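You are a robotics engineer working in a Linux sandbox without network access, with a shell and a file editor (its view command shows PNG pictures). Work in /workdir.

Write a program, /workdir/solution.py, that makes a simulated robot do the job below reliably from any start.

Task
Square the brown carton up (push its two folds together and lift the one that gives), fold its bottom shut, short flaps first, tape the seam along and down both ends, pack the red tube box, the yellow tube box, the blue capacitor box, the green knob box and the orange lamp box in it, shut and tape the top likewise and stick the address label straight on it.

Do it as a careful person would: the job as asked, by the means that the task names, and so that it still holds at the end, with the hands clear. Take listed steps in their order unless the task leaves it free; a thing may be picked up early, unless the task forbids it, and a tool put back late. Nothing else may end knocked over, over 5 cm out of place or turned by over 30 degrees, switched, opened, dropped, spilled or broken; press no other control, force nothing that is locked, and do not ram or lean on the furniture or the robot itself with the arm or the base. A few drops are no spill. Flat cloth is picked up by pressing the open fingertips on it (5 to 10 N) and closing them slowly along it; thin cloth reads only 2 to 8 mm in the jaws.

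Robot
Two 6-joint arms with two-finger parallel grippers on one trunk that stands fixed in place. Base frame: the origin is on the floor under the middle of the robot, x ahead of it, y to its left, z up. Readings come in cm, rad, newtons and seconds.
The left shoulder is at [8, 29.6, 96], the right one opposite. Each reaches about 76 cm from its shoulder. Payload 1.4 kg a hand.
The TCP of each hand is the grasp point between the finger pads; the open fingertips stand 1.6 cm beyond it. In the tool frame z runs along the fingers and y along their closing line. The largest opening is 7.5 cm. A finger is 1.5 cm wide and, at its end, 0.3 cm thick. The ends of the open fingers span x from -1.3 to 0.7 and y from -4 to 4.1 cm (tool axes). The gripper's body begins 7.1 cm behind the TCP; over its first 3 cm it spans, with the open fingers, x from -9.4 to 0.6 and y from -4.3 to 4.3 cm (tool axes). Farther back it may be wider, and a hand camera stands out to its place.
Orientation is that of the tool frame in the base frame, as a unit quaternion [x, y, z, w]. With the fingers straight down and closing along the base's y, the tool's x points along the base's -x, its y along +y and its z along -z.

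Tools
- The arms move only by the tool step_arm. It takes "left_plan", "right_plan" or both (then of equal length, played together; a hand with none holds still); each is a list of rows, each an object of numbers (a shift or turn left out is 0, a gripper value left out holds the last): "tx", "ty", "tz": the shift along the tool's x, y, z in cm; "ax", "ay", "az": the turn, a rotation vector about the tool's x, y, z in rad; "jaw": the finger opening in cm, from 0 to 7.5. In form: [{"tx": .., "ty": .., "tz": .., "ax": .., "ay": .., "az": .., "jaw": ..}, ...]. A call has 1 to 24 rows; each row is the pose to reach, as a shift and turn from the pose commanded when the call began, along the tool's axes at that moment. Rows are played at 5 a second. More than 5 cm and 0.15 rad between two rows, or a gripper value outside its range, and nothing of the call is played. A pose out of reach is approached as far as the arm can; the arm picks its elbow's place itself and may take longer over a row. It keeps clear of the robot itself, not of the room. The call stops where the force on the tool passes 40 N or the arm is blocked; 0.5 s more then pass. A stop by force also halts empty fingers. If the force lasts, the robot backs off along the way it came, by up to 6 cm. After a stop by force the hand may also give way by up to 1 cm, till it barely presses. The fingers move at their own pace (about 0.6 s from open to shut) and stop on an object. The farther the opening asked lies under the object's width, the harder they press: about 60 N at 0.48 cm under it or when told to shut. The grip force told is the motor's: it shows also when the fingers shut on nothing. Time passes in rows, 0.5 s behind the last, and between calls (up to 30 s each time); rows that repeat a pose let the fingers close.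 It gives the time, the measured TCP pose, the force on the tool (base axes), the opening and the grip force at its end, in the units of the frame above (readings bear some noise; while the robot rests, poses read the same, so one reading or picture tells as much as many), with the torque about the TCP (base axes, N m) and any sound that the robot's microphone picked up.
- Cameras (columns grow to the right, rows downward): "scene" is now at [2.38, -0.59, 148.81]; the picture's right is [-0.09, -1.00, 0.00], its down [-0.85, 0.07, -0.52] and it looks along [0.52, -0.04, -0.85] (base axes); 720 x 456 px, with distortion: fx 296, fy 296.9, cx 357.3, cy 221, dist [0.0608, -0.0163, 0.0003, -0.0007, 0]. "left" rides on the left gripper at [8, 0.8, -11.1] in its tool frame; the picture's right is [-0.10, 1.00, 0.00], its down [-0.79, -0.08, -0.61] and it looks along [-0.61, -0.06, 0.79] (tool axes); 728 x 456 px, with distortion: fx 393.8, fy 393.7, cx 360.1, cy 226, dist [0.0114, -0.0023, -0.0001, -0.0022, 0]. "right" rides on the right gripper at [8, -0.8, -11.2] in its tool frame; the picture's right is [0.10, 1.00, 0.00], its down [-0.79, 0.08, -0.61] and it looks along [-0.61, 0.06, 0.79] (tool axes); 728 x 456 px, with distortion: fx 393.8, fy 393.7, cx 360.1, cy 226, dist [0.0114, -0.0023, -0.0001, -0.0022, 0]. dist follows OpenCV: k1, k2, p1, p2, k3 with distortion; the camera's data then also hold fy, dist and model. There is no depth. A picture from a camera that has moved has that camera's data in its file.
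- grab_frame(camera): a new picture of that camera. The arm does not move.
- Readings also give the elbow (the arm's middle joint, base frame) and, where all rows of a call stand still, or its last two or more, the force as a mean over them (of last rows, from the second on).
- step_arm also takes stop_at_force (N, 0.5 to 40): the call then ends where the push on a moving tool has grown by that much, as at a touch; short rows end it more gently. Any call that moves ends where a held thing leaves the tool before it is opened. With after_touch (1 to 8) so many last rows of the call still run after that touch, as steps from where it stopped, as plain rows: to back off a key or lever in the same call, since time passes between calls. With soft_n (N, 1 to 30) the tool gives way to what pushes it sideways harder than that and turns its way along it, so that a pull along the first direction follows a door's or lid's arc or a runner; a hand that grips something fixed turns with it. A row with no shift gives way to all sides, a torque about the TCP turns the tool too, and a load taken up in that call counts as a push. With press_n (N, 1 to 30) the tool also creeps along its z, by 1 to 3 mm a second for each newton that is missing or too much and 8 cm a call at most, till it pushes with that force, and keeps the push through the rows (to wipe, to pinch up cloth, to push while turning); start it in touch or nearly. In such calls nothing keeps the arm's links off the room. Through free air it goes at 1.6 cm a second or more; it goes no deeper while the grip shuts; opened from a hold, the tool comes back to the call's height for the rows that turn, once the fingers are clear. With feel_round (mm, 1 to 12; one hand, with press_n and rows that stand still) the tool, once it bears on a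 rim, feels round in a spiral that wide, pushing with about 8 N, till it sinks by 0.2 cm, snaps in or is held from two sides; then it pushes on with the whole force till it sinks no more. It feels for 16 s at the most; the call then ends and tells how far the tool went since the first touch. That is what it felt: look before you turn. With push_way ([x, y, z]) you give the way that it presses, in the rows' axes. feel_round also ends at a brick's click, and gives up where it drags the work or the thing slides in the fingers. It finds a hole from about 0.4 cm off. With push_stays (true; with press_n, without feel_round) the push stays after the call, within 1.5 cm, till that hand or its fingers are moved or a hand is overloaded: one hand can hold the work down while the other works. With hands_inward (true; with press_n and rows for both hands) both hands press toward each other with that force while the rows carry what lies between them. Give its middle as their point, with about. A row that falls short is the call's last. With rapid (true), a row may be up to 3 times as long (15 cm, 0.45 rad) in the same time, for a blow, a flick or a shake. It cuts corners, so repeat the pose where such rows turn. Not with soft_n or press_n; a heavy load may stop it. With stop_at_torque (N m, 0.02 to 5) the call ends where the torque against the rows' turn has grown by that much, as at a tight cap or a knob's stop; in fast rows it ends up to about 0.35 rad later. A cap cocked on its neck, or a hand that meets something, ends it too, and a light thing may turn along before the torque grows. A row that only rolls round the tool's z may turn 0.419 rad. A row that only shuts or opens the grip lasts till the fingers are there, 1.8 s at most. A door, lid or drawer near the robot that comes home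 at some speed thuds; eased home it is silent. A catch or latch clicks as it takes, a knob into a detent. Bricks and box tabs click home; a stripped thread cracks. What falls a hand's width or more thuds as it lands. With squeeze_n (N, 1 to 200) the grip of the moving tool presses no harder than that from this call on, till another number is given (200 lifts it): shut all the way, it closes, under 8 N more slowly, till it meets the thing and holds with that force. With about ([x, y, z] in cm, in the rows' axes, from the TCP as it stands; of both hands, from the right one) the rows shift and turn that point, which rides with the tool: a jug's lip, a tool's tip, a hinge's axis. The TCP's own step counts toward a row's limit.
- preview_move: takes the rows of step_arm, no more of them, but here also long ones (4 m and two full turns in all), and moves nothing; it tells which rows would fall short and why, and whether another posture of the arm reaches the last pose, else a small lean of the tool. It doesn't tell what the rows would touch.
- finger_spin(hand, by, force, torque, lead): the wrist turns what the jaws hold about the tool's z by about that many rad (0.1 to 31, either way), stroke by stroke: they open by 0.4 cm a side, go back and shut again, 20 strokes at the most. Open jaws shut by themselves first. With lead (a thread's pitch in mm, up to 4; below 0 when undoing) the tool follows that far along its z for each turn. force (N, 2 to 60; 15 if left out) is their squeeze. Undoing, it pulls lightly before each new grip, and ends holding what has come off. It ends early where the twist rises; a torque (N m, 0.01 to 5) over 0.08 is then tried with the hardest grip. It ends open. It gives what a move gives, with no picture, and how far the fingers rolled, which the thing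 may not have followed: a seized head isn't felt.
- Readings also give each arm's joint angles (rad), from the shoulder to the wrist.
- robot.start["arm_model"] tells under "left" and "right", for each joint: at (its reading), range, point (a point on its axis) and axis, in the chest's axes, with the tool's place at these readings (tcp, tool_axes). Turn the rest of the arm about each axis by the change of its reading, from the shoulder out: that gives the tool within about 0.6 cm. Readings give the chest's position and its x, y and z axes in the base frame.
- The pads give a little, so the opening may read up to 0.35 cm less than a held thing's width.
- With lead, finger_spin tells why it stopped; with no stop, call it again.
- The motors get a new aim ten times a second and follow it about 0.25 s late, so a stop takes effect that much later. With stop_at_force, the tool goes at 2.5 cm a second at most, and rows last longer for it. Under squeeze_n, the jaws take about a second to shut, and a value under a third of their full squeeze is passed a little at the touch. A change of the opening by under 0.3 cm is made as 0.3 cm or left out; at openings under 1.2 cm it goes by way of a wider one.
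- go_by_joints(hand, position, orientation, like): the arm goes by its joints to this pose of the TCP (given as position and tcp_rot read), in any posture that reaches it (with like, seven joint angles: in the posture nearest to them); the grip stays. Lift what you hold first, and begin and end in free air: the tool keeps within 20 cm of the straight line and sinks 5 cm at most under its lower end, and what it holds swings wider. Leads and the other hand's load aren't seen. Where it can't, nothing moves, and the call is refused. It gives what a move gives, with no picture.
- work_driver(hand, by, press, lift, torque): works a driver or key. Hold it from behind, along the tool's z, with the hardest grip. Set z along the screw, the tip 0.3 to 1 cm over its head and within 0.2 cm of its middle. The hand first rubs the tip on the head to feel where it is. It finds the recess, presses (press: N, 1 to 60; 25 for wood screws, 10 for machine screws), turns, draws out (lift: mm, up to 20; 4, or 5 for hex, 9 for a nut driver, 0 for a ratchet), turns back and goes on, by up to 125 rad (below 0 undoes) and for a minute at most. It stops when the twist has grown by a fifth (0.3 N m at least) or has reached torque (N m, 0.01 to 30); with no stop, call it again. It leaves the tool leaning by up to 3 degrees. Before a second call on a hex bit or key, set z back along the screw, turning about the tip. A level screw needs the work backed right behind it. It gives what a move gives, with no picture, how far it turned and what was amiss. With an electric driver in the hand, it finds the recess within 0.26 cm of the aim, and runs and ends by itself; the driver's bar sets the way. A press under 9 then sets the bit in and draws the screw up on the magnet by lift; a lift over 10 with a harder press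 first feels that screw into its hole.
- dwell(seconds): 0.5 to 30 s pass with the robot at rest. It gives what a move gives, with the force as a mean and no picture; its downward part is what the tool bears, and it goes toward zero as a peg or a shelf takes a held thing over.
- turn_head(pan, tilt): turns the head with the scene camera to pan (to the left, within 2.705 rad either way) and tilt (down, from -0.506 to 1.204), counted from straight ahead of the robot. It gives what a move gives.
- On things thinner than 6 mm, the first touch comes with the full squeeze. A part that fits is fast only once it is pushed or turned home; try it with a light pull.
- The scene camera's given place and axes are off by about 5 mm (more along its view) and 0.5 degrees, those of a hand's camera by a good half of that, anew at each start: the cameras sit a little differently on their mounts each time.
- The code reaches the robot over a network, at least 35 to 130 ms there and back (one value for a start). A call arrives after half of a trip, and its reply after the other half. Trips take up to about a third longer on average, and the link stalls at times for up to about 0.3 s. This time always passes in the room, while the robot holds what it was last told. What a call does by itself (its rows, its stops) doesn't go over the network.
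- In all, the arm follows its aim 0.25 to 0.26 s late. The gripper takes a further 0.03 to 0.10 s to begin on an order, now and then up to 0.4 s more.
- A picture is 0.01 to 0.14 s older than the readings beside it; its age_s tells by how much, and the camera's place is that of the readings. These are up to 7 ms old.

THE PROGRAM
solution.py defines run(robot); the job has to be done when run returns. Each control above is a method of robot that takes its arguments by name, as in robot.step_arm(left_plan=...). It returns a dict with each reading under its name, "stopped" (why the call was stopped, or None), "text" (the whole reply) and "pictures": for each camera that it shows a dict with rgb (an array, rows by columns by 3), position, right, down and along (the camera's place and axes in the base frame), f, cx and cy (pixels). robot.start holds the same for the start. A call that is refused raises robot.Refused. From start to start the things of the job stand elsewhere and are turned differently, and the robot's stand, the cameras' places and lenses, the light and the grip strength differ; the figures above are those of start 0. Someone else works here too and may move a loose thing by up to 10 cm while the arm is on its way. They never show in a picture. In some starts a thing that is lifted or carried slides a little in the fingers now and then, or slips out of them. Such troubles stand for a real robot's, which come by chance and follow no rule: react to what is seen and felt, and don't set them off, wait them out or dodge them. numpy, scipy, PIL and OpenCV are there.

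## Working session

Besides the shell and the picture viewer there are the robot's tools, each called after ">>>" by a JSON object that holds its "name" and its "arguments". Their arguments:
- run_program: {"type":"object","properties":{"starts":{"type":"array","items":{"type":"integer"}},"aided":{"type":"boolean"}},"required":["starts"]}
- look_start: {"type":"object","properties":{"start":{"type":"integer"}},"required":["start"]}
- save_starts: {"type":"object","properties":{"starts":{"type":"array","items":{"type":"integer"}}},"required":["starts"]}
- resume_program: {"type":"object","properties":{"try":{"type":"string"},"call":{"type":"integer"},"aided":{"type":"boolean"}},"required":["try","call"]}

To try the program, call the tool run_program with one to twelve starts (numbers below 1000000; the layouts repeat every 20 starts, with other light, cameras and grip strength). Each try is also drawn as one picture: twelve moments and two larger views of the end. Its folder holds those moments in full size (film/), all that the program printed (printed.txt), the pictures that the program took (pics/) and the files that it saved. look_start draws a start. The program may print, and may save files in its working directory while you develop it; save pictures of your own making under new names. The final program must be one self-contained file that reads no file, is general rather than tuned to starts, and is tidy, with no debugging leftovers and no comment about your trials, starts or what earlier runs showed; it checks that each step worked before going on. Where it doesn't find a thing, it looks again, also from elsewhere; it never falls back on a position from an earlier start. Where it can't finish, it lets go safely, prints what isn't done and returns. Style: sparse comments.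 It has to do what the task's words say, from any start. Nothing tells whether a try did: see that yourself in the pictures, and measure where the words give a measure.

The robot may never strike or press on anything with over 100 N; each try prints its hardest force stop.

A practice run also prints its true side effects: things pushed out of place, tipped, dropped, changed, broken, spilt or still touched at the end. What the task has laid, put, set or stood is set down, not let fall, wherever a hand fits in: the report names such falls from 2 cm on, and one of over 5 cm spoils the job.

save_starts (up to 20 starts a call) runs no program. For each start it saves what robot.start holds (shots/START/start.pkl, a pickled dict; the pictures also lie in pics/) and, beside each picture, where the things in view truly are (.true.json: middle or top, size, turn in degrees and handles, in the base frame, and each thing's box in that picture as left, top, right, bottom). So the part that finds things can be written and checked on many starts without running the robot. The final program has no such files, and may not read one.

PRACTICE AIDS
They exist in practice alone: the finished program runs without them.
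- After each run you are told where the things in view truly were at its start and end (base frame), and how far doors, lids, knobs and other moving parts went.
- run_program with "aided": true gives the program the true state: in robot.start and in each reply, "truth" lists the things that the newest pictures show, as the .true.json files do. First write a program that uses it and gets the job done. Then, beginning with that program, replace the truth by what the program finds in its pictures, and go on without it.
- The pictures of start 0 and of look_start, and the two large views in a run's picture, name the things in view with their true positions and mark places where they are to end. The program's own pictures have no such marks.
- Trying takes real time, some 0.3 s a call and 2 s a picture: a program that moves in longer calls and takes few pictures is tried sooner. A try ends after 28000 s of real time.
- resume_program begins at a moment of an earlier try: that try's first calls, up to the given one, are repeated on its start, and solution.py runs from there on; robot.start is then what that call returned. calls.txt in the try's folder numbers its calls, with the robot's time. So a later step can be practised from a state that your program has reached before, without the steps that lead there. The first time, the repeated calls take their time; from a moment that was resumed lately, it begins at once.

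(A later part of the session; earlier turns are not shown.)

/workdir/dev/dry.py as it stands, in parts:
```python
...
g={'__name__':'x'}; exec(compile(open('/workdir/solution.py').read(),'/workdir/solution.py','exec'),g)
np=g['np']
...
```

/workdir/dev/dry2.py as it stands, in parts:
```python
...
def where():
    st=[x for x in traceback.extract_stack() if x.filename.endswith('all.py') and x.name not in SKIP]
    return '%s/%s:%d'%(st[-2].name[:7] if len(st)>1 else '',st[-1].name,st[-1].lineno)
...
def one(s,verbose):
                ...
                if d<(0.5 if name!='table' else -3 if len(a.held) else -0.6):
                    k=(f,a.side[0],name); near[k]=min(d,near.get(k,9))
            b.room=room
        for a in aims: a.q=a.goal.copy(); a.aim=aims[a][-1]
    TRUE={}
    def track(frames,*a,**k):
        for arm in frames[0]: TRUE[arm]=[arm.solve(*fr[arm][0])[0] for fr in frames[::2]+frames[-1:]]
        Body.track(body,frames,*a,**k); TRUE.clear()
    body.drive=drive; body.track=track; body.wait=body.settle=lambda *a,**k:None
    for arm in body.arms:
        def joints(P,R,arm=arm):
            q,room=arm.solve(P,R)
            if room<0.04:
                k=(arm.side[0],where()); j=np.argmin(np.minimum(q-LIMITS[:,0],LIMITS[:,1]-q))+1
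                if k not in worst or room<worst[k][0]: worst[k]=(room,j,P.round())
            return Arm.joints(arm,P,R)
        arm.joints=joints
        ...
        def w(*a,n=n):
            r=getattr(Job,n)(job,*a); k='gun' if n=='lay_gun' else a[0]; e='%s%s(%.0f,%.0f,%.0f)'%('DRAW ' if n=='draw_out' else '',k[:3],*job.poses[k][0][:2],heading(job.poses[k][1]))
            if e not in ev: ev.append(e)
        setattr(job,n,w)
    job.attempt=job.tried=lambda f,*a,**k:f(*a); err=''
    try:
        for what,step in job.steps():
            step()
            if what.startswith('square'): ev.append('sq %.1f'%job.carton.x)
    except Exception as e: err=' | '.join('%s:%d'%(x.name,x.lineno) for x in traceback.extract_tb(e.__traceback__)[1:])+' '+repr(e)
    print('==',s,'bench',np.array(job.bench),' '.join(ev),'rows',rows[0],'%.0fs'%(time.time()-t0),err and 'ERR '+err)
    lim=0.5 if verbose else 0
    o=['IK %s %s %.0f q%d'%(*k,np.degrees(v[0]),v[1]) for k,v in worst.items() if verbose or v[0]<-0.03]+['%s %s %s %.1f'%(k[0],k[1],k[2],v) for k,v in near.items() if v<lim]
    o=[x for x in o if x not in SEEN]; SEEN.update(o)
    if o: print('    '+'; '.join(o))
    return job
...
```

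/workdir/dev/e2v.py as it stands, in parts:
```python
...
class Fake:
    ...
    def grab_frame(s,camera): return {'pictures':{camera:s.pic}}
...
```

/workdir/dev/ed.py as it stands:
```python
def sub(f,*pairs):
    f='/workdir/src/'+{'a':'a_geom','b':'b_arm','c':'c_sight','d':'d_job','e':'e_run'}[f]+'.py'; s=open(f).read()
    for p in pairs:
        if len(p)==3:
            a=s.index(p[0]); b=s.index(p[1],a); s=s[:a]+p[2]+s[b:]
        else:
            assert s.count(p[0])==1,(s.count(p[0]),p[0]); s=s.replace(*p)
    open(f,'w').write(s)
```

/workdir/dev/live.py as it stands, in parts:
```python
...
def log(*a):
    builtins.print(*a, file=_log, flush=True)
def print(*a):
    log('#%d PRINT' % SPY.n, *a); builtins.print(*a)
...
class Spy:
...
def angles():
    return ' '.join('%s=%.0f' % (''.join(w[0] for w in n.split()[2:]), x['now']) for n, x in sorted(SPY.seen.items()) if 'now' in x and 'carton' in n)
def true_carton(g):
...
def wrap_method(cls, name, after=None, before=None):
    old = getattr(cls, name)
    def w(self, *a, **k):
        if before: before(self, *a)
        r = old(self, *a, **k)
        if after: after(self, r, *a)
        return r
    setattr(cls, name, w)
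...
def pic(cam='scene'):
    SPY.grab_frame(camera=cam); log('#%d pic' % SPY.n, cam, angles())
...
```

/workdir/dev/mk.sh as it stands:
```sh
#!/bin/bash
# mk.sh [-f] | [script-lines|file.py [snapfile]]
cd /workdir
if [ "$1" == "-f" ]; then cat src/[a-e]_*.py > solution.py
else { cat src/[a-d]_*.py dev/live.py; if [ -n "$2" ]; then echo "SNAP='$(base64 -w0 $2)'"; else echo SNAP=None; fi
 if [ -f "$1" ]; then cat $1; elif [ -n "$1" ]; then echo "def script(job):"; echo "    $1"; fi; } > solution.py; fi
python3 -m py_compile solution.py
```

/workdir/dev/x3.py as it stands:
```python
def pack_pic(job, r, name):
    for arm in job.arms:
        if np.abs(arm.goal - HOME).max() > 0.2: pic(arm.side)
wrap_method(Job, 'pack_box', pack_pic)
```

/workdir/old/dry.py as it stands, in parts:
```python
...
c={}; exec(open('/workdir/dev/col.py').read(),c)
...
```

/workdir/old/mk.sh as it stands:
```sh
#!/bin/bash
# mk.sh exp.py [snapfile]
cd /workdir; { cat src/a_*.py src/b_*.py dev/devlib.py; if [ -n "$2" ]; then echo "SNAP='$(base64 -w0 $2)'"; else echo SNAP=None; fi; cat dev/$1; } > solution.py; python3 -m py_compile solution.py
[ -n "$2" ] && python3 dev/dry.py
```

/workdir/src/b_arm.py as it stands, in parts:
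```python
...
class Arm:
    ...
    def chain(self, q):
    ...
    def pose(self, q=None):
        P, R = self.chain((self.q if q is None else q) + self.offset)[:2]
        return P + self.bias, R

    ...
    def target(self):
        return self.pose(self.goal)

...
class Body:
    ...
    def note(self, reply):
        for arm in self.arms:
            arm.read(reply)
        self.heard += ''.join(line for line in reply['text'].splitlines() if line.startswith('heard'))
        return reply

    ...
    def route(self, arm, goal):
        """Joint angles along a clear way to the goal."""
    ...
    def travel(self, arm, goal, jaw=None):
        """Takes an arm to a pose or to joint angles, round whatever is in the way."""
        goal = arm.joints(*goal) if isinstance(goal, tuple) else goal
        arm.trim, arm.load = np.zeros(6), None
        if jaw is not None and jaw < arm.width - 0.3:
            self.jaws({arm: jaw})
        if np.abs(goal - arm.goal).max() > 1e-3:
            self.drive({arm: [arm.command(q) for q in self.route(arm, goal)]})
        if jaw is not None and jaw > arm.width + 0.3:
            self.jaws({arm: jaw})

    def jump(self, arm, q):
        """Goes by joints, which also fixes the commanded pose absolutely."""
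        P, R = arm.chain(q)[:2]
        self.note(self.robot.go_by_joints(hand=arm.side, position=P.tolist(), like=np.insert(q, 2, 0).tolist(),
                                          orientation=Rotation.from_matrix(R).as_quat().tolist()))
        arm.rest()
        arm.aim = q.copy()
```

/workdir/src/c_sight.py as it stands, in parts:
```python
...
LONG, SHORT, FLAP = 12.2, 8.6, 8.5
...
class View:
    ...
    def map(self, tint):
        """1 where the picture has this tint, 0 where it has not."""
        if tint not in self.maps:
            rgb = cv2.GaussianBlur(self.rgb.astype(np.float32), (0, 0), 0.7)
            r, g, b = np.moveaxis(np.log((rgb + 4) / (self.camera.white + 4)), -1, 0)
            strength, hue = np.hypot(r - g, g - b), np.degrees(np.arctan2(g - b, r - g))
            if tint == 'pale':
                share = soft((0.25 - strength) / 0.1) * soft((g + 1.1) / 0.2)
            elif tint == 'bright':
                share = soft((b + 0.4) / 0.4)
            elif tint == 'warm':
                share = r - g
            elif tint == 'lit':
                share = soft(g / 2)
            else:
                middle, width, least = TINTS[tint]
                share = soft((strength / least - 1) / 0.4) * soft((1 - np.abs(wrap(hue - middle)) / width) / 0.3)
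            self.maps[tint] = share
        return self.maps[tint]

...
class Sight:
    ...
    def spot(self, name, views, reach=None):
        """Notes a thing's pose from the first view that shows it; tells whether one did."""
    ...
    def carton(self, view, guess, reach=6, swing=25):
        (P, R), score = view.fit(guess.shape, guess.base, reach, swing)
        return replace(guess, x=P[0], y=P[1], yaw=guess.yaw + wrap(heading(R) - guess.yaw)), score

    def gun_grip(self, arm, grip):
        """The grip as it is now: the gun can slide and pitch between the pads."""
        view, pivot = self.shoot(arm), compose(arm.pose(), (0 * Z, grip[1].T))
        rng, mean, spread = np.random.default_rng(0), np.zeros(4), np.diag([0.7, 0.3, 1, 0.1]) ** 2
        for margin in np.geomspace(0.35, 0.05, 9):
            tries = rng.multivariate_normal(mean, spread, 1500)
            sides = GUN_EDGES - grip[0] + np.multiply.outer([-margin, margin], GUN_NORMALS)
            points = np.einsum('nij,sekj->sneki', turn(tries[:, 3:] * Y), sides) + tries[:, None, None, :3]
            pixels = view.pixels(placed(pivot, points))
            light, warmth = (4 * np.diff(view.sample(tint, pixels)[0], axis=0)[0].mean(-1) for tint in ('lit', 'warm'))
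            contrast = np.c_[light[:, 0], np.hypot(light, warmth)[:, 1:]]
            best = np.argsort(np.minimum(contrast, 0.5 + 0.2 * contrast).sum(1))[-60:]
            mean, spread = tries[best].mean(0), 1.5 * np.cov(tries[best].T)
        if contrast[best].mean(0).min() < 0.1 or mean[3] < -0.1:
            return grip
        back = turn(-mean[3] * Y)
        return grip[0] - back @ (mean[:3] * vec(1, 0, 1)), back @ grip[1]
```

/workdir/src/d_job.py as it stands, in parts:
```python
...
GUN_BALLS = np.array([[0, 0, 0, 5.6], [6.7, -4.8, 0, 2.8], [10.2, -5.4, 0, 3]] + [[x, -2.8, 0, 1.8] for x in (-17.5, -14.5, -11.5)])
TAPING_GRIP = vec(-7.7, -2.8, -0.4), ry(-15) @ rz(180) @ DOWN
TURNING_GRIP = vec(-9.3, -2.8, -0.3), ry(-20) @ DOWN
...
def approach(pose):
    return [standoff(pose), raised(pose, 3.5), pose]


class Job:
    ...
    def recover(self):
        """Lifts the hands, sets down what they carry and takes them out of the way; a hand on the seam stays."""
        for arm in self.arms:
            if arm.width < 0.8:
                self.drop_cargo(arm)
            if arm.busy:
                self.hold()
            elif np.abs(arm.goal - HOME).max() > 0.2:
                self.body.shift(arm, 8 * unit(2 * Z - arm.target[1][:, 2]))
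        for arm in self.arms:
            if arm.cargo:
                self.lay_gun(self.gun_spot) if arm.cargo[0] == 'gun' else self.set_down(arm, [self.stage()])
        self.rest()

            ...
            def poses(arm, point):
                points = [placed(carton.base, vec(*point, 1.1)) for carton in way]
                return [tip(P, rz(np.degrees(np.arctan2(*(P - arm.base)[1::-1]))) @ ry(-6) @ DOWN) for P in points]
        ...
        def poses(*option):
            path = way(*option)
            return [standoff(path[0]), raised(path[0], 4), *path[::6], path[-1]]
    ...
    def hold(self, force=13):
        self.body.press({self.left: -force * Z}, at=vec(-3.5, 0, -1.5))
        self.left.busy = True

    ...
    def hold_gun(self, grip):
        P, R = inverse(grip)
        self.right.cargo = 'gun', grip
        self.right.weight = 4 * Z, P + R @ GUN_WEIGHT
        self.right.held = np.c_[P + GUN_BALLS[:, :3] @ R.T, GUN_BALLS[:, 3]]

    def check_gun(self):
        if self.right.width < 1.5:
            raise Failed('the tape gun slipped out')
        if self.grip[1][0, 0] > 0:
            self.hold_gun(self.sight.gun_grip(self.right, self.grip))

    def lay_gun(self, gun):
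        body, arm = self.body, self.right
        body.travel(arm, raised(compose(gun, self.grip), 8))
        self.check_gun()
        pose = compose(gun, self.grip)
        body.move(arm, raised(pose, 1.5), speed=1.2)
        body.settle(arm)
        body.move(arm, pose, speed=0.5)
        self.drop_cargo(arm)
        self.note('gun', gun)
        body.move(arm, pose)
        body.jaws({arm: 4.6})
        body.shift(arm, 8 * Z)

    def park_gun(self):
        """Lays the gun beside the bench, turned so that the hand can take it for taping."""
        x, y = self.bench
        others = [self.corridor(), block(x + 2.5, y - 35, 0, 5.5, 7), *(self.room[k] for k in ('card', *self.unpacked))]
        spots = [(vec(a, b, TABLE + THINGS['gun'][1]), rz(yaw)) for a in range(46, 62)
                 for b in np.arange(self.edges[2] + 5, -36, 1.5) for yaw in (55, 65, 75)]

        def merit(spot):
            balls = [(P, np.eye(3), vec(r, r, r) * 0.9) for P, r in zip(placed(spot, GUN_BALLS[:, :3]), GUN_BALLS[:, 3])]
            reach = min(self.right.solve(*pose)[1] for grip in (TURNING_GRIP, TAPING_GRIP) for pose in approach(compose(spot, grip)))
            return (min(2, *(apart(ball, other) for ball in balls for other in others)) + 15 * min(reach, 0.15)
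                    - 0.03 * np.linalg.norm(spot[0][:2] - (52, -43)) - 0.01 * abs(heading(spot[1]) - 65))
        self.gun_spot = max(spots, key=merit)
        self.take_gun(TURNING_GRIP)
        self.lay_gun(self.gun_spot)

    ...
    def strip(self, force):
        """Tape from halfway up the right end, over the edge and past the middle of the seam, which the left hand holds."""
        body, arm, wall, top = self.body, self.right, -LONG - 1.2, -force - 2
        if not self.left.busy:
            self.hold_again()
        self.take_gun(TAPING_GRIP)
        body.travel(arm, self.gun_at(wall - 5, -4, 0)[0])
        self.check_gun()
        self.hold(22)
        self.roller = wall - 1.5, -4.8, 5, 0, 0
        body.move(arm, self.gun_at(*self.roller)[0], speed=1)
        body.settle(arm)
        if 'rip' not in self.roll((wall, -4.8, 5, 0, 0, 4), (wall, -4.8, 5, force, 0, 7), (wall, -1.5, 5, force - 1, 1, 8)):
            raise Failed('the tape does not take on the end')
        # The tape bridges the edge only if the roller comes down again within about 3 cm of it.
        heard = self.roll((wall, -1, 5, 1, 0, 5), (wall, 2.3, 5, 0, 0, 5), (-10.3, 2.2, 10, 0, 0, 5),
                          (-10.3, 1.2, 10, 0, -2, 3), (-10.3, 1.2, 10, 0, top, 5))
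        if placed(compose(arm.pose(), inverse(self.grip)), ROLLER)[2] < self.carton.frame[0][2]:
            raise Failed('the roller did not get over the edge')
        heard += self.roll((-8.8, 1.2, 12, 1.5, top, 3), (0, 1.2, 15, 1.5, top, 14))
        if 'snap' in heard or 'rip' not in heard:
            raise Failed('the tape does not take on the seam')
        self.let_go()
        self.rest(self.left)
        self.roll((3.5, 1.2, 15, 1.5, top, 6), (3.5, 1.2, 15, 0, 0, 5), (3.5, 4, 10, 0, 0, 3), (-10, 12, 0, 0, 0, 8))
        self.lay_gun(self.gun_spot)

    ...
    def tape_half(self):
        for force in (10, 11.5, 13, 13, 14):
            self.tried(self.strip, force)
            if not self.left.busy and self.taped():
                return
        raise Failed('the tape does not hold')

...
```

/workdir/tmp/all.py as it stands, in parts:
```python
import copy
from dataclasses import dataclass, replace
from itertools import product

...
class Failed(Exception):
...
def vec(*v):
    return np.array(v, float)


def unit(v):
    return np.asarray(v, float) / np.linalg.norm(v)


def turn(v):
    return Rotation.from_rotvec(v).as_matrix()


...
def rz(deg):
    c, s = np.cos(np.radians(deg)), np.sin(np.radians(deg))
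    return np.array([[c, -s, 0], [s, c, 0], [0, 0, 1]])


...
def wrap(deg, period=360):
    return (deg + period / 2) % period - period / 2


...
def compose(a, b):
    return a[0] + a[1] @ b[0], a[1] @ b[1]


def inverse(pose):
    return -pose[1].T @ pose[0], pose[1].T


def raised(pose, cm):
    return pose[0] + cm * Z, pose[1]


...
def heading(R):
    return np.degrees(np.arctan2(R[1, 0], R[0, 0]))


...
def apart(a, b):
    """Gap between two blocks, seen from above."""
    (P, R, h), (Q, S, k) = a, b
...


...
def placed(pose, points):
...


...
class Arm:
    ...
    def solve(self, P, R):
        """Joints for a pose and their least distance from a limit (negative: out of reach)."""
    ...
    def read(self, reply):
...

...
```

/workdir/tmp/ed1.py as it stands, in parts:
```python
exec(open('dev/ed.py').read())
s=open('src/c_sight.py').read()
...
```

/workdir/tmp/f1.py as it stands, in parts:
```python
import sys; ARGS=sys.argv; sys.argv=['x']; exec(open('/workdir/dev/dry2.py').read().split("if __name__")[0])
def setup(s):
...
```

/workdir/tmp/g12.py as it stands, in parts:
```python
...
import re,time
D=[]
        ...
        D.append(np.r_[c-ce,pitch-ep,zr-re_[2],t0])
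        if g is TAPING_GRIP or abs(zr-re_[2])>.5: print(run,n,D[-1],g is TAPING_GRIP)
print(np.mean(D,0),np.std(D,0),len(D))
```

```bash
cd /workdir && python3 - <<'E'
exec(open('dev/ed.py').read())
sub('c',("        if contrast[best].mean(0).min() < 0.1","        self.dbg=contrast[best].mean(0),mean\n        if contrast[best].mean(0).min() < 0.1"))
E
sed -e 's/if g is TAPING_GRIP or abs(zr-re_\[2\])>.5: print(run,n,D\[-1\],g is TAPING_GRIP)/print(run[2:],n,D[-1][3:5],job.sight.dbg[0])/' tmp/g12.py > tmp/g13.py; python3 tmp/g13.py 74
```

```text
4_start0 385 [-0.02  0.04] [0.6  0.39 0.5  0.44]
4_start0 465 [-0.33  0.08] [0.28 0.36 0.34 0.32]
4_start0 706 [0.26 0.26] [0.37 0.72 0.32 0.2 ]
4_start0 787 [0.14 0.34] [0.27 0.56 0.46 0.36]
4_start11 281 [0.9  0.12] [0.79 0.85 0.18 0.36]
4_start11 319 [0.92 0.09] [0.96 0.84 0.15 0.29]
4_start11 399 [-0.37 -0.45] [0.86 0.55 0.39 0.15]
4_start11 445 [-0.04 -0.51] [0.64 0.52 0.41 0.3 ]
4_start11 481 [-0.05 -0.32] [0.67 0.6  0.44 0.42]
4_start15 316 [-0.06 -0.28] [0.49 0.56 0.53 0.48]
4_start15 352 [-0.14 -0.39] [0.35 0.61 0.49 0.38]
4_start15 399 [ 0.28 -0.37] [0.49 0.66 0.51 0.47]
4_start18 314 [ 0.2  -0.23] [0.63 0.55 0.22 0.2 ]
4_start18 350 [-3.08 -1.36] [0.63 0.81 0.05 0.2 ]
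4_start18 430 [-1.03 -0.45] [0.29 0.3  0.36 0.35]
4_start18 466 [-1.02 -0.65] [0.59 0.7  0.36 0.37]
4_start18 502 [-1.15 -0.63] [0.72 0.95 0.36 0.37]
4_start3 277 [0.48 0.41] [0.49 0.62 0.55 0.41]
4_start3 324 [0.18 0.05] [0.61 0.4  0.47 0.52]
4_start3 404 [-1.08 -0.36] [0.69 0.55 0.46 0.33]
4_start3 645 [0.54 0.02] [0.68 0.5  0.25 0.23]
4_start3 726 [ 0.22 -0.13] [0.68 0.7  0.32 0.27]
4_start3 773 [0.03 0.01] [0.44 0.47 0.54 0.36]
5_start18 430 [-1.57 -0.82] [0.39 0.32 0.37 0.4 ]
5_start18 468 [-0.54 -0.17] [0.39 0.53 0.35 0.36]
[ 0.6   0.18 -0.16 -0.25 -0.23  0.44] [0.15 0.14 0.24 0.85 0.39 0.08] 25
```

```bash
cd /workdir && python3 - <<'E'
exec(open('dev/ed.py').read())
sub('c',("for tint in ('lit', 'warm'))","for tint in ('lit', 'ochre'))"),("""                share = r - g
""","""                share = r - g
            elif tint == 'ochre':
                share = (r - b) / 2
"""))
E
python3 tmp/g13.py 74 | tail -14; python3 - <<'E'
exec(open('/workdir/dev/ed.py').read())
sub('c',("        self.dbg=contrast[best].mean(0),mean\n",""))
E
```

```text
4_start18 314 [ 0.19 -0.15] [0.57 1.13 0.36 0.32]
4_start18 350 [-0.03 -0.23] [0.59 1.31 0.45 0.38]
4_start18 430 [-1.12 -0.66] [0.5  0.66 0.61 0.61]
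4_start18 466 [-0.89 -0.54] [0.49 0.89 0.59 0.58]
4_start18 502 [-1.02 -0.46] [0.63 1.47 0.59 0.56]
4_start3 277 [0.63 0.44] [0.48 1.05 0.76 0.63]
4_start3 324 [0.31 0.07] [0.63 0.69 0.68 0.76]
4_start3 404 [-1.11 -0.41] [0.67 0.8  0.7  0.57]
4_start3 645 [-0.08 -0.21] [0.86 0.84 0.83 0.51]
4_start3 726 [-0.02 -0.27] [0.84 1.06 0.72 0.45]
4_start3 773 [ 0.14 -0.1 ] [0.67 0.79 0.7  0.56]
5_start18 430 [-0.88 -0.59] [0.53 0.85 0.61 0.58]
5_start18 468 [-0.62 -0.26] [0.47 1.04 0.58 0.58]
[ 0.57  0.18 -0.14 -0.1  -0.17  0.44] [0.09 0.14 0.24 0.54 0.32 0.07] 25
```

```bash
cd /workdir && grep -n "jump" src/*.py dev/live.py; python3 - <<'E'
exec(open('/workdir/dev/ed.py').read())
s=open('src/b_arm.py').read(); s=s[:s.index('    def jump(')]+'''    def realign(self, arm):
        """In free air, sets the commanded pose absolutely where a stop has left it in doubt."""
        if np.linalg.norm(arm.pose()[0] - arm.target[0]) > 1 or np.abs(arm.q - arm.goal).max() > 0.05:
            P, R = arm.chain(arm.aim)[:2]
            with suppress(self.robot.Refused):
                self.note(self.robot.go_by_joints(hand=arm.side, position=P.tolist(), like=np.insert(arm.aim, 2, 0).tolist(),
                                                  orientation=Rotation.from_matrix(R).as_quat().tolist()))
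'''
open('src/b_arm.py','w').write(s)
sub('b',("""self.route(arm, goal)]})
""","""self.route(arm, goal)]})
            self.realign(arm)
"""))
sub('a',("import copy\n","import copy\nfrom contextlib import suppress\n"))
sub('d',("""arm.target[1][:, 2]))
        for arm in self.arms:""","""arm.target[1][:, 2]))
                self.body.realign(arm)
        for arm in self.arms:"""),
("    def check_gun(self):","    def lay_gun","""    def check_gun(self):
        if self.right.width < 1.5:
            raise Failed('the tape gun slipped out')

"""),
("""        self.check_gun()
        self.hold(22)""","""        self.check_gun()
        self.hold_gun(self.sight.gun_grip(arm, self.grip))
        self.hold(18)"""),
("for force in (10, 11.5, 13, 13, 14):","for force in (8.5, 9, 10, 10, 11):"),
("-LONG - 1.2, -force - 2","-LONG - 1.2, -force - 1.5"),
)
E
python3 - <<'E'
import re
s=open('/workdir/dev/dry2.py').read()
s=s.replace("body.wait=body.settle=","body.wait=body.settle=body.realign=")
s=s.replace("if what.startswith('square'):","if what.startswith('lay the'): ev.append('EDGE %.1f'%(job.gun_spot[0][1]-job.edges[2]))\n            if what.startswith('square'):")
open('/workdir/dev/dry2.py','w').write(s)
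E
cat > tmp/p1.py <<'E'
exec(open('dev/dry2.py').read().split("if __name__")[0])
class Stop(Exception): pass
def lay(self,gun): raise Stop
Job.take_gun=lambda *a:None
old=Job.steps
Job.steps=lambda s:old(s)[:2]
Job.lay_gun=lambda *a:None
import io,contextlib
for s in range(20):
    with contextlib.redirect_stdout(io.StringIO()): j=one(s,False)
    P,R=j.gun_spot
    print(s,'bench',np.array(j.bench),'edge',np.array(j.edges),'card',j.poses['card'][0][:2],'spot',P[:2],round(heading(R)),'from edge %.1f'%(P[1]-j.edges[2]))
E
python3 tmp/p1.py
```

```text
src/b_arm.py:283:    def jump(self, arm, q):
0 bench [41.  0.] edge [ 30.   50.  -54.6] card [ 74.9 -18.7] spot [ 48.  -49.6] 55 from edge 5.0
1 bench [41.  0.] edge [ 20.   45.  -59.6] card [ 64. -13.] spot [ 48.  -50.1] 55 from edge 9.5
2 bench [41.  0.] edge [ 30.   45.  -59.6] card [ 73.1 -24.6] spot [ 56.  -42.6] 55 from edge 17.0
3 bench [41.  0.] edge [ 30.   55.  -49.6] card [73.7 -8.1] spot [ 56.  -43.1] 55 from edge 6.5
4 bench [41.  0.] edge [ 20.   50.  -54.6] card [ 65.6 -12.8] spot [ 48.  -49.6] 55 from edge 5.0
5 bench [41.  0.] edge [ 25.   45.  -59.6] card [ 70.5 -14. ] spot [ 48.  -50.1] 55 from edge 9.5
6 bench [41.  0.] edge [ 25.   55.  -49.6] card [69.7 -8.7] spot [ 56.  -43.1] 55 from edge 6.5
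7 bench [40.  0.] edge [ 25.   45.  -59.6] card [ 67.7 -15.8] spot [ 48.  -50.1] 55 from edge 9.5
8 bench [34.  0.] edge [ 10.   45.  -59.6] card [ 54. -23.] spot [ 46.  -51.6] 55 from edge 8.0
9 bench [41.  0.] edge [ 30.   50.  -54.6] card [ 73.2 -12.1] spot [ 48.  -49.6] 55 from edge 5.0
10 bench [41.  0.] edge [ 30.   50.  -54.6] card [ 74.4 -11. ] spot [ 48.  -49.6] 55 from edge 5.0
11 bench [41.  0.] edge [ 30.   55.  -49.6] card [69.4 -5.9] spot [ 56.  -43.1] 55 from edge 6.5
12 bench [41.  0.] edge [ 25.   45.  -59.6] card [ 72.1 -18.8] spot [ 56.  -42.6] 55 from edge 17.0
13 bench [41.  0.] edge [ 20.   50.  -54.6] card [ 63.1 -11.1] spot [ 48.  -49.6] 55 from edge 5.0
14 bench [41.  0.] edge [ 25.   45.  -59.6] card [ 70.3 -17.1] spot [ 48.  -50.1] 55 from edge 9.5
15 bench [37. -5.] edge [ 15.   45.  -59.6] card [ 59. -24.] spot [ 46.  -51.6] 55 from edge 8.0
16 bench [41.  0.] edge [ 20.   55.  -49.6] card [63.9 -1.1] spot [ 56.  -43.1] 55 from edge 6.5
17 bench [41.  0.] edge [ 30.   45.  -59.6] card [ 74.8 -15.9] spot [ 56.  -42.6] 55 from edge 17.0
18 bench [41.  0.] edge [ 30.   50.  -54.6] card [ 72.8 -10.6] spot [ 48.  -49.6] 55 from edge 5.0
19 bench [41.  0.] edge [ 30.   55.  -49.6] card [69.5 -1.9] spot [ 56.  -43.1] 55 from edge 6.5
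```

```bash
cd /workdir && python3 - <<'E'
exec(open('/workdir/dev/ed.py').read())
sub('d',("""                 for b in np.arange(self.edges[2] + 5, -36, 1.5) for yaw in (55, 65, 75)]""","""                 for b in np.arange(self.edges[2] + 6.5, -36) for yaw in (55, 65, 75)]"""),
("""+ 15 * min(reach, 0.15)
""","""+ 15 * min(reach, 0.15)
                    + 0.3 * min(spot[0][1] - self.edges[2], 8.5)
"""),
("        self.gun_spot = max(spots, key=merit)\n","        self.gun_spot = max(spots, key=merit)\n        spot=self.gun_spot;balls = [(P, np.eye(3), vec(r, r, r) * 0.9) for P, r in zip(placed(spot, GUN_BALLS[:, :3]), GUN_BALLS[:, 3])]; self.dbg=np.array([min(apart(b,o) for b in balls) for o in others]),np.degrees(min(self.right.solve(*pose)[1] for grip in (TURNING_GRIP, TAPING_GRIP) for pose in approach(compose(spot, grip)))).round() #DBG\n"))
E
sed -i "s/(P\[1\]-j.edges\[2\]))/(P[1]-j.edges[2]),*j.dbg)/; s/'edge',np.array(j.edges),//" tmp/p1.py; python3 tmp/p1.py; sed -i '/#DBG/d' src/d_job.py
```

```text
0 bench [41.  0.] card [ 74.9 -18.7] spot [ 56.  -43.1] 55 from edge 11.5 [ 2.6  2.   5.  50.3 67.2 35.7 62.4 16.5] 8.0
1 bench [41.  0.] card [ 64. -13.] spot [ 49.  -49.1] 55 from edge 10.5 [ 5.6  2.1  6.8 49.  70.7 56.7 58.2 13.9] 10.0
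2 bench [41.  0.] card [ 73.1 -24.6] spot [ 56.  -43.1] 55 from edge 16.5 [ 2.6  2.   4.2 44.2 50.5 44.1 57.6  6. ] 8.0
3 bench [41.  0.] card [73.7 -8.1] spot [ 56.  -43.1] 55 from edge 6.5 [ 2.6  2.   5.6 55.6 53.3 71.  71.8  8.5] 8.0
4 bench [41.  0.] card [ 65.6 -12.8] spot [ 55.  -44.1] 55 from edge 10.5 [ 3.6  1.   1.9 70.9 60.7 56.3 71.8 19.2] 9.0
5 bench [41.  0.] card [ 70.5 -14. ] spot [ 49.  -49.1] 55 from edge 10.5 [ 5.6  2.1  7.2 50.7 71.4 41.1 57.7  3.6] 10.0
6 bench [41.  0.] card [69.7 -8.7] spot [ 56.  -43.1] 55 from edge 6.5 [ 2.6  2.   5.1 52.7 68.7 52.9 69.1 11.5] 8.0
7 bench [40.  0.] card [ 67.7 -15.8] spot [ 49.  -49.1] 55 from edge 10.5 [ 5.6  2.1  4.4 59.5 57.1 51.9 73.7 12.6] 10.0
8 bench [34.  0.] card [ 54. -23.] spot [ 46.  -52.1] 55 from edge 7.5 [ 8.6  5.1 -0.3 67.3 54.8 38.6 67.4 15.6] 7.0
9 bench [41.  0.] card [ 73.2 -12.1] spot [ 56.  -43.1] 55 from edge 11.5 [ 2.6  2.   3.8 68.1 53.3 48.4 67.7  8.2] 8.0
10 bench [41.  0.] card [ 74.4 -11. ] spot [ 56.  -43.1] 55 from edge 11.5 [ 2.6  2.   4.8 54.9 49.8 66.3 56.5 10.2] 8.0
11 bench [41.  0.] card [69.4 -5.9] spot [ 56.  -43.1] 55 from edge 6.5 [ 2.6  2.   7.8 57.7 71.9 68.4 58.6  4.9] 8.0
12 bench [41.  0.] card [ 72.1 -18.8] spot [ 56.  -43.1] 55 from edge 16.5 [ 2.6  2.   2.6 57.6 59.5 46.3 60.6 12.6] 8.0
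13 bench [41.  0.] card [ 63.1 -11.1] spot [ 56.  -43.1] 55 from edge 11.5 [ 2.6  2.   2.7 50.6 63.4 69.9 52.5 20.4] 8.0
14 bench [41.  0.] card [ 70.3 -17.1] spot [ 49.  -49.1] 55 from edge 10.5 [ 5.6  2.1  7.7 55.9 60.5 50.1 67.   8.2] 10.0
15 bench [37. -5.] card [ 59. -24.] spot [ 46.  -51.1] 55 from edge 8.5 [ 5.1 -0.9 -0.3 52.3 63.3 32.  59.  12. ] 10.0
16 bench [41.  0.] card [63.9 -1.1] spot [ 60.  -36.1] 55 from edge 13.5 [ 2.5  5.1  5.7 54.9 69.9 53.3 67.3 21.8] 8.0
17 bench [41.  0.] card [ 74.8 -15.9] spot [ 56.  -43.1] 55 from edge 16.5 [ 2.6  2.   4.9 49.3 60.  33.5 53.4  8.5] 8.0
18 bench [41.  0.] card [ 72.8 -10.6] spot [ 56.  -43.1] 55 from edge 11.5 [ 2.6  2.   3.2 51.2 61.2 34.9 53.7 10.2] 8.0
19 bench [41.  0.] card [69.5 -1.9] spot [ 60.  -36.1] 55 from edge 13.5 [ 2.5  5.1  5.  49.2 57.9 48.6 61.3 11. ] 8.0
```

```bash
cd /workdir && cat >> dev/x3.py <<'E'
wrap_method(Job, 'peel_label', lambda job, r: pic())
def true_roll(job, r, *legs):
    if legs[-1][1] > 5: return
    SPY.grab_frame(camera='scene'); t = SPY.seen; g, c, i = t.get('red tape gun'), t.get('brown carton'), t.get('brown carton inside')
    if not g or not c: return
    R = compose(job.right.pose(), inverse(job.grip))[1]
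    a, b = unit(R @ vec(9.35, 1.73, 0)), unit(np.array(g['centre']) - g['handles'][0])
    P = g['centre'] + turn(np.cross(a, b)) @ R @ vec(14.15, -5.05, 0)
    yaw = job.carton.yaw + wrap(c['yaw'] + 90 - job.carton.yaw, 180); p = np.array(c['centre']); n = rz(c['yaw'] + 90) @ X
    p = p + 8.6 * n * np.sign(n @ (job.carton.middle - p))
    log('      TRUE', rz(-yaw) @ (P - p - 5.05 * Z), true_carton(job.carton), angles())
wrap_method(Job, 'roll', true_roll)
class Spy2(Spy):
    def __getattr__(s, k):
        if k == 'go_by_joints': log('#%d REALIGN' % s.n, where(), *[np.degrees(a.q - a.goal) for a in s.body.arms])
        return Spy0(s, k)
Spy0 = Spy.__getattr__
Spy.__getattr__ = Spy2.__getattr__
GIVE_UP = True
E
(python3 dev/dry2.py 0 8 15 > tmp/d1.txt &  python3 dev/dry2.py 16 13 4 > tmp/d2.txt; wait); cat tmp/d1.txt tmp/d2.txt | cut -c1-600; dev/mk.sh dev/x3.py
```

```text
== 0 bench [41.  0.] gun(56,-43,55) EDGE 11.5 yel(49,44,0) ora(36,-51,0) gre(34,44,90) red(60,39,45) DRAW blu(62,11,17) blu(56,27,0) sq 39.0 gun(57,-42,10) rows 7111 24s 
    turn_ro/spin:1195 r platform -1.0
== 8 bench [34.  0.] gun(46,-52,55) EDGE 7.5 gre(25,39,90) DRAW red(27,22,-74) red(24,24,-90) yel(38,39,45) blu(31,22,-90) ora(22,-56,0) sq 33.5 gun(37,-47,10) rows 7192 31s 
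    park_gu/lay_gun:1571 r card -0.4; park_gu/lay_gun:1573 r card -0.5; put_asi/set_down:1374 l wall -0.2; set_dow/release:1338 l wall -0.0; set_dow/release:1338 l red -0.2; seal/shut:1503 l paper 0 -0.3; strip/take_gun:1550 r card -0.4; strip/lay_gun:1571 r card -0.4; strip/lay_gun:1573 r card -0.5; stand_u/tumble:1238 l blue -1.1; stand_u/tumble:1239 l blue -1.1; pick/reach_for:1003 l platform -0.6; return_/take_gun:1550 r card -0.4
== 15 bench [37. -5.] gun(46,-51,55) EDGE 8.5 ora(22,-56,0) gre(25,38,90) red(37,38,0) blu(31,-52,-90) yel(25,26,90) sq 33.5 gun(42,-47,10) rows 6819 22s 
    IK l turn_bo/tumble:1236 -9 q4; IK l turn_bo/tumble:1238 -8 q6; IK l turn_bo/tumble:1239 -8 q6; IK r turn_bo/tumble:1239 -3 q4; IK l stand_u/tumble:1238 -5 q6; IK r stand_u/tumble:1235 -2 q4; IK l stand_u/tumble:1236 -5 q6; IK l stand_u/tumble:1239 -3 q4
== 16 bench [41.  0.] gun(60,-36,55) EDGE 13.5 yel(37,46,0) blu(48,44,-90) ora(24,-45,-90) red(25,30,90) gre(26,42,-90) sq 39.0 gun(47,-37,10) rows 6945 24s 
    IK r park_gu/lay_gun:1568 -12 q3; IK r park_gu/lay_gun:1578 -12 q3; IK r return_/take_gun:1550 -12 q3; pick/reach_for:1014 l label -0.6; pick/reach_for:1003 r platform -0.7; turn_ro/spin:1195 r platform -1.0
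== 13 bench [41.  0.] gun(56,-43,55) EDGE 11.5 yel(49,44,0) gre(25,32,90) red(34,27,90) sq 39.0 gun(47,-42,10) rows 6749 21s 
    strip/lay_gun:1577 r table -0.9; stand_u/tumble:1238 l red -0.4; stand_u/tumble:1239 l red -0.4
== 4 bench [41.  0.] gun(55,-44,55) EDGE 10.5 red(25,42,90) gre(31,32,90) blu(34,44,90) yel(31,21,0) sq 39.0 gun(47,-42,10) rows 6822 26s 
    stand_u/tumble:1238 l yellow -0.4; stand_u/tumble:1239 l yellow -0.4
```

```bash
cd /workdir && python3 - <<'E'
exec(open('/workdir/dev/ed.py').read())
sub('d',("""            reach = min(self.right.solve(*pose)[1] for grip in (TURNING_GRIP, TAPING_GRIP) for pose in approach(compose(spot, grip)))
""","""            hands = [compose(spot, grip) for grip in (TURNING_GRIP, TAPING_GRIP)]
            reach = min(self.right.solve(*pose)[1] for hand in hands for pose in (*approach(hand), raised(hand, 8)))
"""))
E
sed -i 's/,\*j.dbg//' tmp/p1.py; python3 tmp/p1.py | cut -c1-100 | sed 's/bench.*spot//' | paste - -; dev/mk.sh dev/x3.py
```

```text
0  [ 56.  -42.1] 55 from edge 12.5	1  [ 49.  -49.1] 55 from edge 10.5
2  [ 56.  -42.1] 55 from edge 17.5	3  [ 59.  -36.1] 55 from edge 13.5
4  [ 55.  -44.1] 55 from edge 10.5	5  [ 49.  -49.1] 55 from edge 10.5
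6  [ 56.  -42.1] 55 from edge 7.5	7  [ 49.  -49.1] 55 from edge 10.5
8  [ 46.  -52.1] 55 from edge 7.5	9  [ 56.  -42.1] 55 from edge 12.5
10  [ 56.  -42.1] 55 from edge 12.5	11  [ 56.  -42.1] 55 from edge 7.5
12  [ 49.  -49.1] 55 from edge 10.5	13  [ 56.  -42.1] 55 from edge 12.5
14  [ 49.  -49.1] 55 from edge 10.5	15  [ 46.  -51.1] 55 from edge 8.5
16  [ 59.  -36.1] 55 from edge 13.5	17  [ 49.  -49.1] 55 from edge 10.5
18  [ 56.  -42.1] 55 from edge 12.5	19  [ 59.  -36.1] 55 from edge 13.5
```

>>> {"name": "run_program", "arguments": {"starts": [8,11,15,18,0,1,2,7,14,17,16,13], "aided": true}}

```text
start 8: the program ran to its end; ended at 1555 s after 606 calls; force stops 0; side effects: none; picture: runs/076_start8/film.png
truly, at the start (base frame, cm): brown carton middle [27.7, -4.7, 74.2], turned -96.0 degrees; red tube box middle [19.4, 22.0, 76.0], turned -164.0 degrees; brown carton inside top [23.3, -4.2, 82.8], turned -96.0 degrees; yellow tube box middle [40.4, 16.0, 76.0], turned -150.0 degrees; blue capacitor box middle [47.4, -2.1, 75.5], turned 1.0 degrees; green knob box middle [40.2, 27.1, 75.6], turned -119.0 degrees; orange lamp box middle [22.1, -46.2, 75.5], turned -176.0 degrees; address label middle [52.5, 18.1, 81.5], turned -98.0 degrees; brown carton back wall middle [25.9, -21.6, 75.2], turned to 178.0 degrees (shut 90.0, open 0.0); brown carton back top flap middle [35.3, -22.6, 75.2], turned to 0.0 degrees (shut 90.0, open 0.0); brown carton front top flap middle [37.0, -5.7, 74.2], turned to 0.0 degrees (shut 90.0, open 0.0); brown carton left wall middle [28.1, -1.2, 74.9], turned to 2.0 degrees (shut 90.0, open 0.0); brown carton left top flap middle [37.0, -2.1, 74.9], turned to 0.0 degrees (shut 90.0, open 0.0); brown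 carton left bottom flap middle [19.1, -0.3, 74.9], turned to 0.0 degrees (shut 90.0, open 0.0); brown carton back bottom flap middle [16.6, -20.6, 75.2], turned to 0.0 degrees (shut 90.0, open 0.0); brown carton front bottom flap middle [18.4, -3.7, 74.2], turned to 0.0 degrees (shut 90.0, open 0.0)
truly, at the end (base frame, cm): brown carton middle [46.3, -0.3, 87.6], turned 92.0 degrees; red tube box middle [36.8, 37.3, 76.0], turned -92.0 degrees; brown carton inside top [37.7, -0.7, 92.1], turned 92.0 degrees; yellow tube box middle [40.8, 24.4, 76.0], turned -134.0 degrees; blue capacitor box middle [25.6, 23.1, 75.5], turned 1.0 degrees; green knob box middle [25.7, 36.9, 75.6], turned 4.0 degrees; orange lamp box middle [22.4, -56.7, 75.5], turned -90.0 degrees; address label middle [52.5, 18.1, 81.5], turned -98.0 degrees; brown carton left bottom flap middle [38.1, -8.2, 92.3], turned to 90.0 degrees (shut 90.0, open 0.0); brown carton left wall middle [38.1, -12.5, 87.6], turned to 87.7 degrees (shut 90.0, open 0.0); brown carton right bottom flap middle [37.2, 7.5, 92.3], turned to 90.0 degrees (shut 90.0, open 0.0); roll of packing paper middle [54.0, 33.8, 89.0], turned -90.0 degrees; brown carton right wall middle [37.2, 11.8, 87.6], turned to 87.7 degrees (shut 90.0, open 0.0); brown carton front bottom flap middle [42.0, -0.5, 92.7], turned to 90.3 degrees (shut 90.0, open 0.0); brown carton back bottom flap middle [33.3, -0.2, 92.7], turned to 90.3 degrees (shut 90.0, open 0.0); red tape gun middle [46.3, -43.6, 78.9], turned 107.0 degrees
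truly, parts that move: brown carton back wall turns from 90 (shut) to 0 (open) degrees: 178 at the start, 45 to 178 on the way, 92.3 at the end; brown carton back top flap turns from 90 (shut) to 0 (open) degrees: 0 at the start, -0.4 to 7.5 on the way, 1.3 at the end; brown carton front top flap turns from 90 (shut) to 0 (open) degrees: 0 at the start, -5.1 to 3 on the way, 0.9 at the end; brown carton left wall turns from 90 (shut) to 0 (open) degrees: 2 at the start, 2 to 135 on the way, 87.7 at the end; brown carton left top flap turns from 90 (shut) to 0 (open) degrees: 0 at the start, 0 to 0.4 on the way, 0.4 at the end; brown carton left bottom flap turns from 90 (shut) to 0 (open) degrees: 0 at the start, 0 to 123.1 on the way, 90 at the end; brown carton back bottom flap turns from 90 (shut) to 0 (open) degrees: 0 at the start, 0 to 90.3 on the way, 90.3 at the end; brown carton front bottom flap turns from 90 (shut) to 0 (open) degrees: 0 at the start, -0.4 to 90.3 on the way, 90.3 at the end
Trying again: the tape does not take on the seam
Trying again: stopped in row 10 (right hand): the held thing left the tool; the commanded pose is now the measured one
Trying again: the gun is nowhere to be seen
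Trying again: the gun is nowhere to be seen
Trying again: the gun is nowhere to be seen
Trying again: the gun is nowhere to be seen
Stopped: the tape does not hold

start 11: the program ran to its end; ended at 1402 s after 545 calls; force stops 0; side effects: none; picture: runs/076_start11/film.png
truly, at the start (base frame, cm): brown carton middle [44.1, 3.9, 74.2], turned -89.0 degrees; red tube box middle [44.9, 25.3, 76.0], turned -99.0 degrees; brown carton inside top [39.6, 3.8, 82.8], turned -89.0 degrees; yellow tube box middle [37.7, 38.9, 76.0], turned -160.0 degrees; blue capacitor box middle [48.9, 35.4, 75.5], turned -172.0 degrees; green knob box middle [60.5, 25.9, 75.6], turned -89.0 degrees; orange lamp box middle [44.5, -36.5, 75.5], turned 166.0 degrees; address label middle [69.2, 28.0, 81.5], turned -92.0 degrees; brown carton front bottom flap middle [34.7, 3.6, 74.2], turned to 0.0 degrees (shut 90.0, open 0.0); brown carton back bottom flap middle [35.1, -13.3, 75.2], turned to 0.0 degrees (shut 90.0, open 0.0); brown carton left bottom flap middle [35.0, 7.2, 74.9], turned to 0.0 degrees (shut 90.0, open 0.0); brown carton left wall middle [44.0, 7.4, 74.9], turned to 2.0 degrees (shut 90.0, open 0.0); brown carton back wall middle [44.5, -13.1, 75.2], turned to 178.0 degrees (shut 90.0, open 0.0); brown carton left top flap middle [53.0, 7.6, 74.9], turned to 0.0 degrees (shut 90.0, open 0.0); brown carton front top flap middle [53.5, 4.1, 74.2], turned to 0.0 degrees (shut 90.0, open 0.0); brown carton back top flap middle [53.9, -12.9, 75.2], turned to 0.0 degrees (shut 90.0, open 0.0)
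truly, at the end (base frame, cm): brown carton middle [49.2, 1.4, 87.6], turned 95.0 degrees; red tube box middle [53.7, 47.4, 76.0], turned -89.0 degrees; brown carton inside top [40.6, 0.6, 92.1], turned 95.0 degrees; yellow tube box middle [34.6, 45.5, 76.0], turned 180.0 degrees; blue capacitor box middle [43.4, 47.3, 75.5], turned -179.0 degrees; green knob box middle [57.8, 38.5, 75.6], turned -91.0 degrees; orange lamp box middle [33.9, -46.7, 75.5], turned 90.0 degrees; address label middle [69.2, 28.0, 81.5], turned -92.0 degrees; brown carton left bottom flap middle [41.4, -7.1, 92.3], turned to 90.0 degrees (shut 90.0, open 0.0); brown carton left wall middle [41.7, -11.4, 87.6], turned to 88.9 degrees (shut 90.0, open 0.0); brown carton right bottom flap middle [39.7, 8.6, 92.3], turned to 90.0 degrees (shut 90.0, open 0.0); brown carton back bottom flap middle [36.2, 0.5, 92.7], turned to 90.1 degrees (shut 90.0, open 0.0); brown carton front bottom flap middle [44.9, 1.0, 92.7], turned to 90.3 degrees (shut 90.0, open 0.0); brown carton back wall middle [31.9, 0.1, 87.6], turned to 91.1 degrees (shut 90.0, open 0.0); brown carton left top flap middle [41.7, -11.4, 78.7], turned to 0.0 degrees (shut 90.0, open 0.0)
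truly, parts that move: brown carton front bottom flap turns from 90 (shut) to 0 (open) degrees: 0 at the start, 0 to 90.3 on the way, 90.3 at the end; brown carton back bottom flap turns from 90 (shut) to 0 (open) degrees: 0 at the start, 0 to 90.3 on the way, 90.1 at the end; brown carton left bottom flap turns from 90 (shut) to 0 (open) degrees: 0 at the start, 0 to 119.9 on the way, 90 at the end; brown carton left wall turns from 90 (shut) to 0 (open) degrees: 2 at the start, 2 to 135 on the way, 88.9 at the end; brown carton back wall turns from 90 (shut) to 0 (open) degrees: 178 at the start, 45 to 178 on the way, 91.1 at the end; brown carton left top flap turns from 90 (shut) to 0 (open) degrees: 0 at the start, 0 to 0 on the way, 0 at the end; brown carton front top flap turns from 90 (shut) to 0 (open) degrees: 0 at the start, -0.1 to 3.8 on the way, -0.1 at the end; brown carton back top flap turns from 90 (shut) to 0 (open) degrees: 0 at the start, -1.4 to 1.8 on the way, 0.5 at the end
Trying again: stopped in row 19 (right hand): the arm was blocked; the commanded pose is now the measured one
Trying again: stopped in row 19 (right hand): the arm was blocked; the commanded pose is now the measured one
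Trying again: stopped in row 19 (right hand): the arm was blocked; the commanded pose is now the measured one
Trying again: stopped in row 19 (right hand): the arm was blocked; the commanded pose is now the measured one
Trying again: stopped in row 19 (right hand): the arm was blocked; the commanded pose is now the measured one
Stopped: the tape does not hold

start 15: the program ran to its end; ended at 2061 s after 801 calls; force stops 0; side effects: none; picture: runs/076_start15/film.png
truly, at the start (base frame, cm): brown carton middle [31.9, -5.7, 74.2], turned -96.0 degrees; red tube box middle [28.7, 11.5, 76.0], turned 86.0 degrees; brown carton inside top [27.4, -5.2, 82.8], turned -96.0 degrees; yellow tube box middle [24.4, 23.5, 76.0], turned -107.0 degrees; blue capacitor box middle [51.3, -7.0, 75.5], turned 157.0 degrees; green knob box middle [41.8, 19.9, 75.6], turned -126.0 degrees; orange lamp box middle [26.5, -46.9, 75.5], turned -166.0 degrees; address label middle [53.4, 13.5, 81.5], turned -76.0 degrees; brown carton left wall middle [32.2, -2.2, 74.9], turned to 2.0 degrees (shut 90.0, open 0.0); brown carton back wall middle [30.1, -22.6, 75.2], turned to 178.0 degrees (shut 90.0, open 0.0); brown carton front top flap middle [41.2, -6.7, 74.2], turned to 0.0 degrees (shut 90.0, open 0.0); brown carton front bottom flap middle [22.5, -4.7, 74.2], turned to 0.0 degrees (shut 90.0, open 0.0); brown carton left top flap middle [41.2, -3.2, 74.9], turned to 0.0 degrees (shut 90.0, open 0.0); brown carton left bottom flap middle [23.3, -1.2, 74.9], turned to 0.0 degrees (shut 90.0, open 0.0); brown carton back top flap middle [39.4, -23.6, 75.2], turned to 0.0 degrees (shut 90.0, open 0.0); brown carton back bottom flap middle [20.7,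 -21.6, 75.2], turned to 0.0 degrees (shut 90.0, open 0.0)
truly, at the end (base frame, cm): brown carton middle [54.2, -8.8, 79.2], turned -84.0 degrees; green knob box middle [47.5, -4.5, 80.3], turned 8.0 degrees; address label middle [53.4, 13.5, 81.5], turned -76.0 degrees; brown carton right top flap middle [46.3, -17.8, 83.9], turned to 89.9 degrees (shut 90.0, open 0.0); roll of packing paper middle [59.0, 33.8, 89.0], turned -90.0 degrees; brown carton back top flap middle [41.3, -10.8, 84.3], turned to 90.2 degrees (shut 90.0, open 0.0); brown carton right wall middle [46.9, -22.1, 79.2], turned to 87.8 degrees (shut 90.0, open 0.0); brown carton front top flap middle [49.9, -9.2, 84.3], turned to 90.2 degrees (shut 90.0, open 0.0); brown carton back wall middle [37.0, -11.2, 79.2], turned to 92.2 degrees (shut 90.0, open 0.0); brown carton left top flap middle [44.9, -2.2, 83.9], turned to 89.9 degrees (shut 90.0, open 0.0); red tape gun middle [39.3, -48.7, 76.9], turned 10.0 degrees
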